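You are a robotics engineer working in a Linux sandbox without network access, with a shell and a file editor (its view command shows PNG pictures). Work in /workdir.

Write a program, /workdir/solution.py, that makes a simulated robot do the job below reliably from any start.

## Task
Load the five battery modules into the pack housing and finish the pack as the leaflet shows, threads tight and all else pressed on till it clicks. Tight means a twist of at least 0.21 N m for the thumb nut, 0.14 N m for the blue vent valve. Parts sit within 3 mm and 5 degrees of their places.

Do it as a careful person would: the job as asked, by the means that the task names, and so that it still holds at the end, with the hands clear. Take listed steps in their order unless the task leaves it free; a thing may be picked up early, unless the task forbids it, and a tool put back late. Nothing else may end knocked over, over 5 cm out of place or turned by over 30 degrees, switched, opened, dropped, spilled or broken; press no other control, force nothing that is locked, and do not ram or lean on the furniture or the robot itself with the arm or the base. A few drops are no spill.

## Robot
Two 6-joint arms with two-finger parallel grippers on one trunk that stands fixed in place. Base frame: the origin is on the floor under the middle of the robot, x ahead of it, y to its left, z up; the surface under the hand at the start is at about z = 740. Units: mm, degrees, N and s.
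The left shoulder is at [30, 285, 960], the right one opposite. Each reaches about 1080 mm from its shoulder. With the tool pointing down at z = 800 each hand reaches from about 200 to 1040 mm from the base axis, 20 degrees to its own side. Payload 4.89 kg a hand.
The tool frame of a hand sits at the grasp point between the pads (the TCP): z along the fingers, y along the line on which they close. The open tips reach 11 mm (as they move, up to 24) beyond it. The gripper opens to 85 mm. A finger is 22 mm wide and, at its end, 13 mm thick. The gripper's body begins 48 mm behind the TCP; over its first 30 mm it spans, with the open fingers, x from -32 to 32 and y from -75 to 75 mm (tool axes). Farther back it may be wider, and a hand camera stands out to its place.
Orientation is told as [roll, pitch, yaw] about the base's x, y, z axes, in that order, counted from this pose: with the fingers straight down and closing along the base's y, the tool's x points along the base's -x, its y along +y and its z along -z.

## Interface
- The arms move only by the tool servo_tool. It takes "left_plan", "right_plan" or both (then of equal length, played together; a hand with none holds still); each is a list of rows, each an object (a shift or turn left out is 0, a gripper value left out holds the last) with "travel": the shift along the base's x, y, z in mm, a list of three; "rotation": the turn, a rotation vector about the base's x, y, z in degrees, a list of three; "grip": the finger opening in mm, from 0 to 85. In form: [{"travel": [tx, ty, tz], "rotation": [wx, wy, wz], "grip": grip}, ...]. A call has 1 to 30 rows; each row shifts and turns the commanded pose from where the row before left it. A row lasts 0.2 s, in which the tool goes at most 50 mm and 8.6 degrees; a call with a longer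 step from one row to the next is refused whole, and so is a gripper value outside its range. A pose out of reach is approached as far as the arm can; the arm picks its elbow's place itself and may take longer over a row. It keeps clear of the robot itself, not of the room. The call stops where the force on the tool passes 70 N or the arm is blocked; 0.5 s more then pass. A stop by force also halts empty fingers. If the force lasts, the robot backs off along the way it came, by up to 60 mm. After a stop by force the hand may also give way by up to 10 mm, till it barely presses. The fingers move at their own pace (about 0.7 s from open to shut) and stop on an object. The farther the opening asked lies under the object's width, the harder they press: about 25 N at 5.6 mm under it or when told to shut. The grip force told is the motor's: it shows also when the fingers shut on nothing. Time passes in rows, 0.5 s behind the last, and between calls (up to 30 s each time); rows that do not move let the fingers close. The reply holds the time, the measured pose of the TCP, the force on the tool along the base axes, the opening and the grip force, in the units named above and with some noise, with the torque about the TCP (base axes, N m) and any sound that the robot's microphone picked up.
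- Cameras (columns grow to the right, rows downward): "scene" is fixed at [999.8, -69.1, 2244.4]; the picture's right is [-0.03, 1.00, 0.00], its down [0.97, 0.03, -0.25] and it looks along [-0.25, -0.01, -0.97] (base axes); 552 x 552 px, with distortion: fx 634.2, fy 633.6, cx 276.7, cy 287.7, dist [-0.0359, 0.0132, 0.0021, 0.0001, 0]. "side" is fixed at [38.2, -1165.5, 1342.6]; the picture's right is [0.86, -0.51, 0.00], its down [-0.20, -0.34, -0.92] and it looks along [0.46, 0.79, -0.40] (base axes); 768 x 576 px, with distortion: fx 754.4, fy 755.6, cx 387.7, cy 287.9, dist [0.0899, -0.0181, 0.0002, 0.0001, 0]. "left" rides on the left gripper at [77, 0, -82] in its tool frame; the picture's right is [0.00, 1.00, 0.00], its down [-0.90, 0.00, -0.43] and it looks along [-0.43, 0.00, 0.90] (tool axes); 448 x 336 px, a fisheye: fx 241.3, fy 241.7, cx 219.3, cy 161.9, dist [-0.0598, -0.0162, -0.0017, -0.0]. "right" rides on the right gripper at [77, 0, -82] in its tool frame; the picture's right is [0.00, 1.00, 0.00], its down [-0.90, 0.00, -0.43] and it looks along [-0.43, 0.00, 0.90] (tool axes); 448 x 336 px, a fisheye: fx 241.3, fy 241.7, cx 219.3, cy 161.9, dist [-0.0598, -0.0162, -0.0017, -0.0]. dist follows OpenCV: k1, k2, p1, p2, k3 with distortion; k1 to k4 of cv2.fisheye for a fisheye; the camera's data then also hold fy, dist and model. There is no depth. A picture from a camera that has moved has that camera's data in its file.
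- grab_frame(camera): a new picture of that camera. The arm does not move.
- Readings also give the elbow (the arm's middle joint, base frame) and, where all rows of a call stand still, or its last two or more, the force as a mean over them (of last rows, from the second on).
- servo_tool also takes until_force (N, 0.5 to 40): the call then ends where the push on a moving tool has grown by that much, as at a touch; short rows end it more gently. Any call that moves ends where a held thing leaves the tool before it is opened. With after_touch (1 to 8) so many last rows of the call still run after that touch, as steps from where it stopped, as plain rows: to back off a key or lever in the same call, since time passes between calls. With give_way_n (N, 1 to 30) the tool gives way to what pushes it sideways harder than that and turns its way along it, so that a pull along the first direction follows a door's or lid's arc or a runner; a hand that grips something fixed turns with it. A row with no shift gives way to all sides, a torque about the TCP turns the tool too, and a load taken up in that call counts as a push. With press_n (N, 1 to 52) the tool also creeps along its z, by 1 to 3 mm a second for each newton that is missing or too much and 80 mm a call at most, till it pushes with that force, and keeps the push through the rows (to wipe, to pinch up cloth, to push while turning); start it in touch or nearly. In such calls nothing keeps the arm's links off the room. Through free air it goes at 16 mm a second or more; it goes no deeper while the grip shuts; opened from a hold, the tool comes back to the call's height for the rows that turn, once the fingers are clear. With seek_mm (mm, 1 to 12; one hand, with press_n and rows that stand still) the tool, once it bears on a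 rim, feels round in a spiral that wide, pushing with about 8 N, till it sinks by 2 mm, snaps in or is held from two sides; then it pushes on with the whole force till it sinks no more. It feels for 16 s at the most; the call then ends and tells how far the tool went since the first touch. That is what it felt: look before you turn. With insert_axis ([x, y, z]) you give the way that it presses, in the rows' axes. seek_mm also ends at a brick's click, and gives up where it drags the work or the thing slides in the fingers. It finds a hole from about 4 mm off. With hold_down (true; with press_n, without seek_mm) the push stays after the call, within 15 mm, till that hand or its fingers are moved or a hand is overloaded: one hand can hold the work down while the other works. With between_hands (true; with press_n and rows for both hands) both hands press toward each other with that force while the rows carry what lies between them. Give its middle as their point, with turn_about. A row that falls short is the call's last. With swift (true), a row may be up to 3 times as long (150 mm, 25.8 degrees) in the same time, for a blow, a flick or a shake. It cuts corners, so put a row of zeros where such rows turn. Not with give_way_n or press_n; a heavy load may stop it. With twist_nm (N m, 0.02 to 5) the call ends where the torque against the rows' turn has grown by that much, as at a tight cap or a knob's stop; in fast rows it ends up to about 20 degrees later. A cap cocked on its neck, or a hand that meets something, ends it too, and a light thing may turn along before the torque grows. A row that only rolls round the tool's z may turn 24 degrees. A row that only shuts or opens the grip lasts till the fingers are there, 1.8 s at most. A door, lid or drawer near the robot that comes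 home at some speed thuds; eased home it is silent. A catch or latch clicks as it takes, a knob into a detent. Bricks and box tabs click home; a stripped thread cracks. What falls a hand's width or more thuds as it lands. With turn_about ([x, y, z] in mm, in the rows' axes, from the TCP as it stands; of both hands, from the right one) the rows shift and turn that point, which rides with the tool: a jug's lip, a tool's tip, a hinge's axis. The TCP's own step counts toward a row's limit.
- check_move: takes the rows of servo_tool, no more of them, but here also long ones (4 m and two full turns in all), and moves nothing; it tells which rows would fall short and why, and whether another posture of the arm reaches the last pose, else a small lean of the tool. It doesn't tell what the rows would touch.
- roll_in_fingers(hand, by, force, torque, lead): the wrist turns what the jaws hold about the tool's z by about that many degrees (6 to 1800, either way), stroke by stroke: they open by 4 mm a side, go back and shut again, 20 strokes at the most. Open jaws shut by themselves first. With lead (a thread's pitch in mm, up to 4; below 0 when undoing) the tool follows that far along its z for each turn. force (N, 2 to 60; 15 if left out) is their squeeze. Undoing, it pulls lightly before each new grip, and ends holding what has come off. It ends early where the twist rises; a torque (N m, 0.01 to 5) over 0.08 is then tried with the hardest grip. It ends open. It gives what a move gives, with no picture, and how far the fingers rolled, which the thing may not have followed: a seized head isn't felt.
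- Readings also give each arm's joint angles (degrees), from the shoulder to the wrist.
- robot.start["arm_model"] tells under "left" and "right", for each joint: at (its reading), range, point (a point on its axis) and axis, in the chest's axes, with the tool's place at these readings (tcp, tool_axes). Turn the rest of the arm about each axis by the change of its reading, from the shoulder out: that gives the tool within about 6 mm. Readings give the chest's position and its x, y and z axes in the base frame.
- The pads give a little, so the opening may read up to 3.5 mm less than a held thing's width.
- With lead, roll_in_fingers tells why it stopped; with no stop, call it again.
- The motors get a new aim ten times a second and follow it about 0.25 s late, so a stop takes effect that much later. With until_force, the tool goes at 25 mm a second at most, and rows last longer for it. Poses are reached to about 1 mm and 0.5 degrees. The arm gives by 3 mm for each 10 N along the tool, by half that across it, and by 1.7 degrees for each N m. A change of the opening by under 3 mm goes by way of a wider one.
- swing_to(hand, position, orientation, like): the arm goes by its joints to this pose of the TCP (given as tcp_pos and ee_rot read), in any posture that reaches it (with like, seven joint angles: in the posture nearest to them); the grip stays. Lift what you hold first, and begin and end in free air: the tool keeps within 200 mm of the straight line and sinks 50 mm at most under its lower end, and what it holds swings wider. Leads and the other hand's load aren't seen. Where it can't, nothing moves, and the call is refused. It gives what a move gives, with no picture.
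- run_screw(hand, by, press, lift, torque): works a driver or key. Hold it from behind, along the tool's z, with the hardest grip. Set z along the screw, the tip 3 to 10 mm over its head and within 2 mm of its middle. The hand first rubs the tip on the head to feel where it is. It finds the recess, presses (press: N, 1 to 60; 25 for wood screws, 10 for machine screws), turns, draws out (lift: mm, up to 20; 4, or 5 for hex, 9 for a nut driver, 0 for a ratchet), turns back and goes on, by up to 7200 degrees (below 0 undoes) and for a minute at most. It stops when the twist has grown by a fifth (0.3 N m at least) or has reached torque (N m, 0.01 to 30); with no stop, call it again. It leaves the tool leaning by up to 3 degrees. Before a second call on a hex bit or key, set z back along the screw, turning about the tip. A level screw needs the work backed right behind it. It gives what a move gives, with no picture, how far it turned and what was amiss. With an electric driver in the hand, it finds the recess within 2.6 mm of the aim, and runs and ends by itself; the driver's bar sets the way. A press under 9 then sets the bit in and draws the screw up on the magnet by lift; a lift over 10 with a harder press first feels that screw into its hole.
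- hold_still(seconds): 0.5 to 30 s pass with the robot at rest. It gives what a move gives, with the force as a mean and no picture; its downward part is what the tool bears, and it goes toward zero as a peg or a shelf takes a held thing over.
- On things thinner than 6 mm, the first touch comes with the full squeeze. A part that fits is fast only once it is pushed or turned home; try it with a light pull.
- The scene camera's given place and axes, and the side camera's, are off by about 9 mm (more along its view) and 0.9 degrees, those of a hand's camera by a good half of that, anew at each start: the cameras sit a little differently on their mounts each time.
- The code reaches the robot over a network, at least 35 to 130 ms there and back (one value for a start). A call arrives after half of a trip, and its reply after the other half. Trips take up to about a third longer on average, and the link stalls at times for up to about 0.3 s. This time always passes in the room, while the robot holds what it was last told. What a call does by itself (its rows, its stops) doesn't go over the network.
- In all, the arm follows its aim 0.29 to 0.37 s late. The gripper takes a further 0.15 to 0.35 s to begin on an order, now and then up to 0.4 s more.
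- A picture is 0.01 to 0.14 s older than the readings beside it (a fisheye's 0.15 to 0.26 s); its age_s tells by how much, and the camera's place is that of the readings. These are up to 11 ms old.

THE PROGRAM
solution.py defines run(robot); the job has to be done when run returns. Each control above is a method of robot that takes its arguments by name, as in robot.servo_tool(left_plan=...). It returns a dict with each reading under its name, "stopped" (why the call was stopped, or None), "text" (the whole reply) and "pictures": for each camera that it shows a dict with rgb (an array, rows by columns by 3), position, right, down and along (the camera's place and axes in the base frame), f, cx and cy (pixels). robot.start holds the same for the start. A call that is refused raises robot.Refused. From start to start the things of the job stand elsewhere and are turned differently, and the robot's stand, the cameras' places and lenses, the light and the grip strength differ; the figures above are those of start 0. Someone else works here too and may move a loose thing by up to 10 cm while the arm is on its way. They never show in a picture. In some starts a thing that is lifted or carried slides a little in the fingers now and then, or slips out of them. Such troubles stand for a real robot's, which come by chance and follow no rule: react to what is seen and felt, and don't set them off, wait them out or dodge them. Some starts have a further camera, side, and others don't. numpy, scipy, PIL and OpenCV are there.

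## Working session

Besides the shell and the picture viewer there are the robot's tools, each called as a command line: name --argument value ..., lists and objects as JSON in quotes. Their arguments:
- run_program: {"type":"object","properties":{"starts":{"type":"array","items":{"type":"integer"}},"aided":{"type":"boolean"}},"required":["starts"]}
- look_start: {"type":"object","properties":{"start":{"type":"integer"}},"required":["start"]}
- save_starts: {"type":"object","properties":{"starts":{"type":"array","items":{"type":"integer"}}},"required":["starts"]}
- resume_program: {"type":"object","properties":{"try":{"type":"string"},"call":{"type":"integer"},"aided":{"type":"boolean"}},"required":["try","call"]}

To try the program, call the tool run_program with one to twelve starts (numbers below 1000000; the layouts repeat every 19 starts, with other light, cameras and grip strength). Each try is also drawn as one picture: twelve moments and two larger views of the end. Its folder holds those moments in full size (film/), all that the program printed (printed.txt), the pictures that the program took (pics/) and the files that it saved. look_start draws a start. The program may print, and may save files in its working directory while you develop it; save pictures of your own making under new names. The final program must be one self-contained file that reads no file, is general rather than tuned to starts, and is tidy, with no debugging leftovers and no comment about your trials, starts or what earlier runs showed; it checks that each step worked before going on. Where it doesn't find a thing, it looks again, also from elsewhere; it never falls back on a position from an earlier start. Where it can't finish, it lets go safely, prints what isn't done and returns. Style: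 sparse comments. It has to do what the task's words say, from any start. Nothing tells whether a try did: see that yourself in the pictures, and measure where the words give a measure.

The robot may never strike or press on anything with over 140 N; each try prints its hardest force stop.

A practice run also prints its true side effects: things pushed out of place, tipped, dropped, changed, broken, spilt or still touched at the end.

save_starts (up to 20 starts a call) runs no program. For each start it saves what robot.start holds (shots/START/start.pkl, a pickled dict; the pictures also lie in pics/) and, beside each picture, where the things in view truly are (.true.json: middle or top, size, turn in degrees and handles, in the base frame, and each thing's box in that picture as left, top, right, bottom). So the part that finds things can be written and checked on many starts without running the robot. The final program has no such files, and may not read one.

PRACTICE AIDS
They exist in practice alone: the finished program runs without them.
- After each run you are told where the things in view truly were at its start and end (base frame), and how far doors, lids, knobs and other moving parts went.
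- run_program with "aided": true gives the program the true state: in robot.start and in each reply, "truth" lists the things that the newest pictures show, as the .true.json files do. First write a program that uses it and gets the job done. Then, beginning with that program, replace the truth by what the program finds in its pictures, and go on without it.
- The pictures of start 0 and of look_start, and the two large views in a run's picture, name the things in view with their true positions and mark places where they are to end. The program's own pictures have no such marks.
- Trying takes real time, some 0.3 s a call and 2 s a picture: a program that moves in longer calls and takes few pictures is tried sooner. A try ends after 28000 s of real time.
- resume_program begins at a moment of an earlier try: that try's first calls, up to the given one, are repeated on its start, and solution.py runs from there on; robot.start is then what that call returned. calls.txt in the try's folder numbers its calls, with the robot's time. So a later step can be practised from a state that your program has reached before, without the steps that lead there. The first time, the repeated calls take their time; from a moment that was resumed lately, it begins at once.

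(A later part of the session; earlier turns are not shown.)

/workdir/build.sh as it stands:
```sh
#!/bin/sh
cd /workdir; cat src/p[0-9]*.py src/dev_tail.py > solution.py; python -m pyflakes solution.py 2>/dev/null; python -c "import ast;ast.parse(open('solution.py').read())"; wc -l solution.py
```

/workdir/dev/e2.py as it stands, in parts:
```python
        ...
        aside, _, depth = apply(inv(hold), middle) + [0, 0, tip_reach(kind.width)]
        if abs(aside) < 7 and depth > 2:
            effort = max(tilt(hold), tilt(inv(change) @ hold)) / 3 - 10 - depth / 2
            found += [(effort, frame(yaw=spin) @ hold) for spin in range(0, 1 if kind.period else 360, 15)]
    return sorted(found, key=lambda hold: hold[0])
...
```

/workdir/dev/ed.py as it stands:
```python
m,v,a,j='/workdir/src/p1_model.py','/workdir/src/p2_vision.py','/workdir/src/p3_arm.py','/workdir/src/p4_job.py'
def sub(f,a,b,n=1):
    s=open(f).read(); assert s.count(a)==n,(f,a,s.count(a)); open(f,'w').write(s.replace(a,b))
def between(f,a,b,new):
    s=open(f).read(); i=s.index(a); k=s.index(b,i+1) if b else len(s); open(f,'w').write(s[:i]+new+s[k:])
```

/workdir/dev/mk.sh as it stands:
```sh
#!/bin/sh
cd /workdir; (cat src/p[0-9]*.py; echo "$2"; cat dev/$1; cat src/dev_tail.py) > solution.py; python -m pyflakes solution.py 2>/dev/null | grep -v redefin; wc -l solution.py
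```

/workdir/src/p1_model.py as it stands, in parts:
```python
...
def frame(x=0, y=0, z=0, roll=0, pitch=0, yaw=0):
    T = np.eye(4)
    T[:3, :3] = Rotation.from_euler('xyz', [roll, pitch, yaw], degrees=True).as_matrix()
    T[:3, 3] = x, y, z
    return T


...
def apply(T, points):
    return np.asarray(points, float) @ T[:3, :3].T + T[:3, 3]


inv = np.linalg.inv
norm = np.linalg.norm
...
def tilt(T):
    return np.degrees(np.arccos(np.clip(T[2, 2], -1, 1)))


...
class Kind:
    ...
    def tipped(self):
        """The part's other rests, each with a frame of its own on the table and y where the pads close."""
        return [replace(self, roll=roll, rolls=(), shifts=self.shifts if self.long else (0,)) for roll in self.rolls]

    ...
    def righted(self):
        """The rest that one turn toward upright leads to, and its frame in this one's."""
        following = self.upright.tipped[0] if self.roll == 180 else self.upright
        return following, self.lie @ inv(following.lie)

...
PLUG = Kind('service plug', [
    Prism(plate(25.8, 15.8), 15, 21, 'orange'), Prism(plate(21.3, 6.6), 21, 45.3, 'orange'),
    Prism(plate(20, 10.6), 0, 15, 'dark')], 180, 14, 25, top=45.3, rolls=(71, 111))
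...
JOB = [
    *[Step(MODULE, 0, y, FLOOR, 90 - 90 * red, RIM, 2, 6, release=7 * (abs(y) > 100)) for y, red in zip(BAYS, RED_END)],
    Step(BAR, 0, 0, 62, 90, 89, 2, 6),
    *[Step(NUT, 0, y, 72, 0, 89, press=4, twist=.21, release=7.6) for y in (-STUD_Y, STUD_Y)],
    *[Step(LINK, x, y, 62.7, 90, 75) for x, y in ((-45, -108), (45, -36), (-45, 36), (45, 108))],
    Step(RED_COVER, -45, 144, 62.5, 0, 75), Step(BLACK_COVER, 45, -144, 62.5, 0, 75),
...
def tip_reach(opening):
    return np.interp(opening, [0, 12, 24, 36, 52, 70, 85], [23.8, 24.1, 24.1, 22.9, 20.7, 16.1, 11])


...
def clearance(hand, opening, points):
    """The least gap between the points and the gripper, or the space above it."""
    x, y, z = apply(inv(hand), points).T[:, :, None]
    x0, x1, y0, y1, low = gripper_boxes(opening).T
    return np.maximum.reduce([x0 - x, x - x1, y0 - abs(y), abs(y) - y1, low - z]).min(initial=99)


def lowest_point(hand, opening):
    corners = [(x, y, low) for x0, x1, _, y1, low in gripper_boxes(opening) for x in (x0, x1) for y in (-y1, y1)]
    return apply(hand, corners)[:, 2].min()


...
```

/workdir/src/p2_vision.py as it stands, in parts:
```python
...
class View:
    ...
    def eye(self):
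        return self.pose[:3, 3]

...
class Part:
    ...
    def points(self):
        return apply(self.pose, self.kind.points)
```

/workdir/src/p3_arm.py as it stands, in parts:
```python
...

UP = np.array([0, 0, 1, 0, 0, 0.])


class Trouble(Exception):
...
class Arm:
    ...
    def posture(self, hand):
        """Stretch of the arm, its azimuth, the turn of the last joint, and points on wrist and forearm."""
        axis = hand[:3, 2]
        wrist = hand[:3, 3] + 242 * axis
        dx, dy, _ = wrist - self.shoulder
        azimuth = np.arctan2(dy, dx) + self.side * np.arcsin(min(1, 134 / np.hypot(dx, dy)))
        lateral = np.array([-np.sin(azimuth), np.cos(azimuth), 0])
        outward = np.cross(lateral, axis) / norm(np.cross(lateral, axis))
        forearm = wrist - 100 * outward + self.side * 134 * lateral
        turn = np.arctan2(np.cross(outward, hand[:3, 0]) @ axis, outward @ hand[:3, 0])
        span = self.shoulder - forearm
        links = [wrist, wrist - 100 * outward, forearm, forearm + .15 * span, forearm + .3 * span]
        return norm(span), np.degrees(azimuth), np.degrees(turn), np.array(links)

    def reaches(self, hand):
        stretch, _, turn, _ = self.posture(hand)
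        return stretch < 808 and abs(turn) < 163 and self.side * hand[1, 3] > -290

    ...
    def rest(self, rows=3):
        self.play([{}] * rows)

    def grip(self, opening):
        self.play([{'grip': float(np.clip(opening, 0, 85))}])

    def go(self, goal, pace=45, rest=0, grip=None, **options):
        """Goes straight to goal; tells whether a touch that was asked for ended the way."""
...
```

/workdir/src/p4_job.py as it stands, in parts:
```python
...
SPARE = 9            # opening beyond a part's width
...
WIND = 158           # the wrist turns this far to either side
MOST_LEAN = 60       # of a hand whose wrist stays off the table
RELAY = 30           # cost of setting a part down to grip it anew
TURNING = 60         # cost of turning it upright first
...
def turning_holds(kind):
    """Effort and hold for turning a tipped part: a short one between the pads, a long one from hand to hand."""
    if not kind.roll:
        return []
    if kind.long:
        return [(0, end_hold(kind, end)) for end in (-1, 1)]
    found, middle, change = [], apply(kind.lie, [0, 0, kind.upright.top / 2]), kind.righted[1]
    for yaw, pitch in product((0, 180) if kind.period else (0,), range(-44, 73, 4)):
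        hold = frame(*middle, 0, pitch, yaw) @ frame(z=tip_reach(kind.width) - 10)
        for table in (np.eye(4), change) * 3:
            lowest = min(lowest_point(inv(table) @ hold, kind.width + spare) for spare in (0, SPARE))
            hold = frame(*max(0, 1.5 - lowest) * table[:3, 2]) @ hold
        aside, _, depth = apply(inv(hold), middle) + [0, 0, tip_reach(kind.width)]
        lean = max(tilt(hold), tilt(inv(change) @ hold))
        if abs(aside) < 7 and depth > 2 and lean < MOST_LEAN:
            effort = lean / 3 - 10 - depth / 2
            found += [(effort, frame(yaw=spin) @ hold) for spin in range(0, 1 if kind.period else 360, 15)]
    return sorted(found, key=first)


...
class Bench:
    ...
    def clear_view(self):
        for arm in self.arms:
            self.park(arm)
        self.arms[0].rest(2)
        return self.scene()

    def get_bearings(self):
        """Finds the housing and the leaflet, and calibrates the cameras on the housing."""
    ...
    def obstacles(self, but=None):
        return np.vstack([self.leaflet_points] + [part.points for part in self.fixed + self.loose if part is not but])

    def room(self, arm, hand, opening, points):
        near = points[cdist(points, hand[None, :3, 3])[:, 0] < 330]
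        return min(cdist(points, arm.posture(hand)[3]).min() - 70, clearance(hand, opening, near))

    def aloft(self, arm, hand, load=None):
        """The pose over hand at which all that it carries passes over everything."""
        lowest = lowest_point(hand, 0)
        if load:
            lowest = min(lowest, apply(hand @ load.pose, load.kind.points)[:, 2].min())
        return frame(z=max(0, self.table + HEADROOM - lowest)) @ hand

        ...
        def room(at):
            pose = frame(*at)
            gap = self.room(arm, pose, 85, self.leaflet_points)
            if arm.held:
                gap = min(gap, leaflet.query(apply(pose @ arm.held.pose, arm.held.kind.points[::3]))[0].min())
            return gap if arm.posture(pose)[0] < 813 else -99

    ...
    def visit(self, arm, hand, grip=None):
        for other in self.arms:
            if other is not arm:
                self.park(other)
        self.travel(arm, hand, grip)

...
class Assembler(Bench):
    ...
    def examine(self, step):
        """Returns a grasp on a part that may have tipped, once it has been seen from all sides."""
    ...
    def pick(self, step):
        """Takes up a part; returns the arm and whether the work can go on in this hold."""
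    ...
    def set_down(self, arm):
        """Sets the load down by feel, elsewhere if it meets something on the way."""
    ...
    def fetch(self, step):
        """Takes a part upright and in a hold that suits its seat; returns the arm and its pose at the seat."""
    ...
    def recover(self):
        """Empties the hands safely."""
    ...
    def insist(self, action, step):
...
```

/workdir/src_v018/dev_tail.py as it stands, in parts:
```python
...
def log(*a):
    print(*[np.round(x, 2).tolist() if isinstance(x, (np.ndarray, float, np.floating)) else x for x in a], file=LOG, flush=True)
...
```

```bash
cd /workdir/dev; python - <<'E'
from rec import *
kind=PLUG.tipped[1]
print(kind.width,kind.top,apply(kind.lie,[0,0,22.6]),apply(kind.lie,[0,0,18]))
middle, change = apply(kind.lie, [0, 0, kind.upright.top / 2]), kind.righted[1]
for yaw,pitch in product((0,),range(44,73,4)):
    hold = frame(*middle, 0, pitch, yaw) @ frame(z=tip_reach(kind.width) - 10)
    for table in (np.eye(4), change) * 3:
        lowest = min(lowest_point(inv(table) @ hold, kind.width + spare) for spare in (0, SPARE))
        hold = frame(*max(0, 1.5 - lowest) * table[:3, 2]) @ hold
    print(pitch,round(tilt(inv(change)@hold)),apply(inv(hold), middle) + [0, 0, tip_reach(kind.width)], apply(inv(hold)@kind.lie,[[0,15.8,18],[0,-15.8,18]])+ [0, 0, tip_reach(kind.width)])
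E
```

```text
51.6 32.29165145015398 [-0.05  0.   14.3 ] [-4.34  0.   15.95]
44 67 [-32.79   0.   -24.16] [[-43.25   0.   -11.43]
 [-30.9    0.   -40.52]]
48 63 [-24.75   0.   -20.28] [[-36.06   0.    -8.31]
 [-21.72   0.   -36.47]]
52 59 [-17.28   0.   -15.17] [[-29.41   0.    -4.02]
 [-13.13   0.   -31.11]]
56 55 [-10.58   0.    -8.93] [[-23.45   0.     1.35]
 [ -5.33   0.   -24.54]]
60 51 [-4.8   0.   -1.67] [[-18.36   0.     7.68]
 [  1.53   0.   -16.88]]
64 47 [-0.08  0.    6.47] [[-14.26   0.    14.86]
 [  7.29   0.    -8.25]]
68 43 [1.08 0.   9.56] [[-13.65   0.    16.94]
 [  9.47   0.    -4.61]]
72 39 [3.44 0.   8.88] [[-11.77   0.    15.21]
 [ 12.79   0.    -4.67]]
```

```bash
cd /workdir/dev; python - <<'E'
from ed import *
sub(j,"""MOST_LEAN = 60       # of a hand whose wrist stays off the table
""","""GIRTH = 70           # round the middle line of wrist and forearm
""")
sub(j,"""        lean = max(tilt(hold), tilt(inv(change) @ hold))
        if abs(aside) < 7 and depth > 2 and lean < MOST_LEAN:
            effort = lean / 3 - 10 - depth / 2
""","""        if abs(aside) < 7 and depth > 2:
            effort = max(tilt(hold), tilt(inv(change) @ hold)) / 3 - 10 - depth / 2
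""")
sub(j,"""        near = points[cdist(points, hand[None, :3, 3])[:, 0] < 330]
        return min(cdist(points, arm.posture(hand)[3]).min() - 70, clearance(hand, opening, near))""",
"""        links, near = arm.posture(hand)[3], points[cdist(points, hand[None, :3, 3])[:, 0] < 330]
        gap = min(cdist(points, links).min(), links[:, 2].min() - self.table)
        return min(gap - GIRTH, clearance(hand, opening, near))""")
sub(j,"""        lowest = lowest_point(hand, 0)
        if load:""","""        wrist = apply(hand, [0, 0, WRIST])[2] - WRIST_OFFSET * norm(hand[:2, 2]) - GIRTH
        lowest = min(lowest_point(hand, 0), wrist)
        if load:""")
sub(a,"""UP = np.array([0, 0, 1, 0, 0, 0.])
""","""UP = np.array([0, 0, 1, 0, 0, 0.])
WRIST, WRIST_OFFSET, ARM_OFFSET = 242, 100, 134
""")
sub(a,"hand[:3, 3] + 242 * axis","hand[:3, 3] + WRIST * axis")
sub(a,"min(1, 134 / np.hypot","min(1, ARM_OFFSET / np.hypot")
sub(a,"""        forearm = wrist - 100 * outward + self.side * 134 * lateral
""","""        knuckle = wrist - WRIST_OFFSET * outward
        forearm = knuckle + self.side * ARM_OFFSET * lateral
""")
sub(a,"[wrist, wrist - 100 * outward, forearm, forearm","[wrist, knuckle, forearm, forearm")
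sub(a,"""        stretch, _, turn, _ = self.posture(hand)
        return stretch < 808 and abs(turn) < 163 and self.side * hand[1, 3] > -290""","""        stretch, azimuth, turn, _ = self.posture(hand)
        sideways = (frame(yaw=-azimuth) @ hand)[1, 2]
        return stretch < 808 and abs(turn) < 163 and abs(sideways) < .85 and self.side * hand[1, 3] > -290""")
E
cd ..; ./build.sh; cat > dev/x4.py <<'E'


class Test(Assembler):
    def truth(self, kind):
        o = self.robot.r.grab_frame(camera='scene'); self.robot.calls += 1
        return [(t['centre'], t['yaw'], t['tilt']) for t in o.get('truth') or [] if kind.name in t['name']]
    def toss(self, step, rng):
        arm, _ = self.pick(step)
        spots = self.spots[(self.spots[:, 0] < 760) & (self.spots[:, 1] * arm.side > 250) & (abs(self.spots[:, 1]) < 520) & (self.spots[:, 0] > 540)]
        gap = cKDTree(self.obstacles()[:, :2]).query(spots)[0]; xy = spots[np.argmax(gap)]
        for _ in range(50):
            hand = frame(*xy, self.table + 60, rng.choice([-1, 1]) * rng.uniform(*TOSS), rng.uniform(-25, 25), rng.uniform(-90, 90) + 20 * arm.side)
            if arm.reaches(self.aloft(arm, hand, arm.held)): break
        self.visit(arm, hand)
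        low = apply(arm.pose @ arm.held.pose, arm.held.kind.points)[:, 2].min()
        goal = arm.aim - (low - self.table - DROP) * UP
        if self.room(arm, frame(*goal), 85, self.obstacles()) > 10 and lowest_point(frame(*goal), 40) > self.table + 5: arm.go(goal, pace=20)
        arm.grip(85); arm.rest(8)
        self.recover()
        log('TOSSED', step.kind.name, xy, self.truth(step.kind))
def run(robot):
    global TURNING
    t = Test(robot); t.get_bearings(); rng = np.random.default_rng(int(t.housing[0, 3] + t.housing[1, 3] * 7) % 1000)
    def right(step):
        arm, _ = t.fetch(step); t.set_down(arm)
    for kind in KINDS:
        step = next(s for s in JOB if s.kind is kind)
        t.todo.sort(key=lambda s: s is not step)
        try:
            TURNING = 200; t.recover(); t.toss(step, rng); TURNING = -100
            t.examine(step)
            if any(p.kind.roll for p in t.loose if p.kind.upright is kind):
                t.insist(right, step)
                t.clear_view(); log('RESULT', kind.name, t.truth(kind))
                print(kind.name, 'righted')
        except Trouble as e:
            print(kind.name, 'FAILED', e)
        t.upset.discard(kind)
    t.recover(); t.clear_view()
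E
dev/mk.sh x4.py "TOSS=(25,45); DROP=45; KINDS=[PLUG,CONTROLLER,MODULE,BLACK_COVER,NUT,LINK,VALVE,RED_COVER]"
```

```text
1588 solution.py
1628 solution.py
```

run_program --starts '[1,8,12]' --aided true

```text
start 1: the program ran to its end; ended at 2179 s after 1068 calls; force stops 0; side effects: none; picture: runs/023_start1/film.png
truly, at the start (base frame, mm): small battery module middle [526.0, 408.0, 766.0], turned -8.0 degrees; small battery module middle [724.0, 404.0, 766.0], turned 8.0 degrees; small battery module middle [629.0, 379.0, 766.0], turned -3.0 degrees; small battery module middle [482.0, -289.0, 766.0], turned -20.0 degrees; small battery module middle [597.0, -278.0, 766.0], turned 8.0 degrees; black clamp bar middle [714.0, 80.0, 757.0], turned -88.0 degrees; thumb nut middle [776.0, 199.0, 749.0], turned 65.0 degrees; thumb nut middle [773.0, 144.0, 749.0], turned -174.0 degrees; orange busbar link middle [712.0, -202.0, 750.0], turned -175.0 degrees; orange busbar link middle [722.0, -290.0, 750.0], turned -114.0 degrees; orange busbar link middle [898.0, -252.0, 750.0], turned -3.0 degrees; orange busbar link middle [866.0, -170.0, 750.0], turned -10.0 degrees; red pole cover middle [777.0, 87.0, 751.0], turned -148.0 degrees; black pole cover middle [787.0, -36.0, 751.0], turned -112.0 degrees; yellow coolant cap middle [892.0, 346.0, 751.0], turned -78.0 degrees; yellow coolant cap middle [825.0, 400.0, 751.0], turned 177.0 degrees
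truly, at the end (base frame, mm): small battery module middle [526.0, 408.0, 766.0], turned -8.0 degrees; small battery module middle [736.0, 475.0, 766.0], turned -23.0 degrees; small battery module middle [629.0, 379.0, 767.0], turned -3.0 degrees; small battery module middle [482.0, -289.0, 766.0], turned -20.0 degrees; small battery module middle [597.0, -278.0, 766.0], turned 8.0 degrees; black clamp bar middle [714.0, 80.0, 757.0], turned -88.0 degrees; thumb nut middle [769.0, 200.0, 749.0], turned 147.0 degrees; thumb nut middle [773.0, 144.0, 749.0], turned -174.0 degrees; orange busbar link middle [691.0, -199.0, 750.0], turned -130.0 degrees; orange busbar link middle [722.0, -290.0, 750.0], turned -114.0 degrees; orange busbar link middle [898.0, -252.0, 750.0], turned -3.0 degrees; orange busbar link middle [866.0, -170.0, 750.0], turned -10.0 degrees; red pole cover middle [791.0, 280.0, 751.0], turned 124.0 degrees; black pole cover middle [770.0, 340.0, 751.0], turned -85.0 degrees; yellow coolant cap middle [892.0, 346.0, 751.0], turned -78.0 degrees; yellow coolant cap middle [825.0, 400.0, 751.0], turned 177.0 degrees
Trying again: the service plug wasn't where it had been seen.
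service plug righted
black pole cover righted
thumb nut righted
Trying again: the link wasn't where it had been seen.
link righted
vent valve righted
red pole cover righted
real 2334 cpu 540

start 8: the program ran to its end; ended at 1173 s after 616 calls; force stops 0; side effects: none; picture: runs/023_start8/film.png
truly, at the start (base frame, mm): small battery module middle [645.0, 407.0, 766.0], turned -175.0 degrees; small battery module middle [634.0, 231.0, 766.0], turned 29.0 degrees; small battery module middle [745.0, 215.0, 766.0], turned -176.0 degrees; small battery module middle [583.0, -434.0, 766.0], turned -2.0 degrees; small battery module middle [698.0, -399.0, 766.0], turned -65.0 degrees; black clamp bar middle [808.0, -77.0, 757.0], turned -92.0 degrees; thumb nut middle [862.0, 99.0, 749.0], turned -147.0 degrees; thumb nut middle [1032.0, -264.0, 749.0], turned 112.0 degrees; orange busbar link middle [950.0, -301.0, 750.0], turned -134.0 degrees; orange busbar link middle [846.0, -472.0, 750.0], turned 154.0 degrees; orange busbar link middle [978.0, -519.0, 750.0], turned 75.0 degrees; orange busbar link middle [699.0, -617.0, 750.0], turned 166.0 degrees; red pole cover middle [887.0, 219.0, 751.0], turned -11.0 degrees; black pole cover middle [819.0, -381.0, 751.0], turned 96.0 degrees; yellow coolant cap middle [882.0, 157.0, 751.0], turned 165.0 degrees; yellow coolant cap middle [869.0, 326.0, 751.0], turned 124.0 degrees
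truly, at the end (base frame, mm): small battery module middle [602.0, 369.0, 766.0], turned 62.0 degrees; small battery module middle [634.0, 231.0, 766.0], turned 29.0 degrees; small battery module middle [745.0, 215.0, 766.0], turned -176.0 degrees; small battery module middle [583.0, -434.0, 766.0], turned -2.0 degrees; small battery module middle [698.0, -399.0, 766.0], turned -65.0 degrees; black clamp bar middle [808.0, -77.0, 757.0], turned -92.0 degrees; thumb nut middle [650.0, 420.0, 749.0], turned 13.0 degrees; thumb nut middle [1032.0, -264.0, 749.0], turned 112.0 degrees; orange busbar link middle [950.0, -301.0, 750.0], turned -134.0 degrees; orange busbar link middle [846.0, -472.0, 750.0], turned 154.0 degrees; orange busbar link middle [978.0, -519.0, 750.0], turned 75.0 degrees; orange busbar link middle [687.0, -675.0, 750.0], turned 154.0 degrees; red pole cover middle [750.0, 339.0, 751.0], turned 15.0 degrees; black pole cover middle [653.0, -516.0, 751.0], turned 24.0 degrees; yellow coolant cap middle [882.0, 157.0, 751.0], turned 165.0 degrees; yellow coolant cap middle [869.0, 326.0, 751.0], turned 124.0 degrees
module FAILED stopped in row 2 (left hand): the held thing left the tool; the commanded pose is now the measured one
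Trying again: there is no free spot.
Trying again: there is no free spot.
Trying again: there is no free spot.
Trying again: there is no free spot.
Trying again: there is no free spot.
Trying again: there is no free spot.
Trying again: there is no free spot.
Trying again: there is no free spot.
Trying again: there is no free spot.
thumb nut FAILED the thumb nut failed too often
link FAILED stopped in row 5 (right hand): the held thing left the tool; the commanded pose is now the measured one
vent valve righted
real 1418 cpu 307

start 12: the program ran to its end; ended at 2109 s after 1051 calls; force stops 0; side effects: none; picture: runs/023_start12/film.png
truly, at the start (base frame, mm): small battery module middle [577.0, 407.0, 766.0], turned 2.0 degrees; small battery module middle [671.0, 440.0, 766.0], turned -13.0 degrees; small battery module middle [764.0, 415.0, 766.0], turned 3.0 degrees; small battery module middle [564.0, -269.0, 766.0], turned 5.0 degrees; small battery module middle [714.0, -307.0, 766.0], turned 14.0 degrees; black clamp bar middle [810.0, 70.0, 757.0], turned -90.0 degrees; thumb nut middle [866.0, 98.0, 749.0], turned -100.0 degrees; thumb nut middle [882.0, -26.0, 749.0], turned -44.0 degrees; orange busbar link middle [660.0, -191.0, 750.0], turned -24.0 degrees; orange busbar link middle [817.0, -235.0, 750.0], turned -127.0 degrees; orange busbar link middle [1022.0, -191.0, 750.0], turned -53.0 degrees; orange busbar link middle [870.0, -116.0, 750.0], turned -89.0 degrees; red pole cover middle [869.0, 47.0, 751.0], turned -90.0 degrees; black pole cover middle [870.0, 177.0, 751.0], turned -64.0 degrees; yellow coolant cap middle [873.0, 306.0, 751.0], turned 178.0 degrees; yellow coolant cap middle [949.0, 392.0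, 751.0], turned -21.0 degrees
truly, at the end (base frame, mm): small battery module middle [910.0, -220.0, 767.0], turned -39.0 degrees; small battery module middle [671.0, 440.0, 767.0], turned -13.0 degrees; small battery module middle [764.0, 415.0, 767.0], turned 3.0 degrees; small battery module middle [564.0, -269.0, 766.0], turned 5.0 degrees; small battery module middle [714.0, -307.0, 766.0], turned 14.0 degrees; black clamp bar middle [810.0, 70.0, 757.0], turned -90.0 degrees; thumb nut middle [610.0, 480.0, 749.0], turned 80.0 degrees; thumb nut middle [882.0, -26.0, 749.0], turned -44.0 degrees; orange busbar link middle [649.0, -197.0, 750.0], turned -5.0 degrees; orange busbar link middle [817.0, -235.0, 750.0], turned -127.0 degrees; orange busbar link middle [1022.0, -191.0, 750.0], turned -53.0 degrees; orange busbar link middle [870.0, -116.0, 750.0], turned -89.0 degrees; red pole cover middle [830.0, 460.0, 751.0], turned 166.0 degrees; black pole cover middle [611.0, 340.0, 751.0], turned -121.0 degrees; yellow coolant cap middle [873.0, 306.0, 751.0], turned 178.0 degrees; yellow coolant cap middle [949.0, 392.0, 751.0], turned -21.0 degrees
service plug righted
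controller righted
module righted
black pole cover righted
thumb nut righted
link FAILED stopped in row 4 (right hand): the held thing left the tool; the commanded pose is now the measured one
vent valve righted
Trying again: stopped in row 24 (left hand): the held thing left the tool; the commanded pose is now the measured one.
red pole cover righted
real 2319 cpu 563
```

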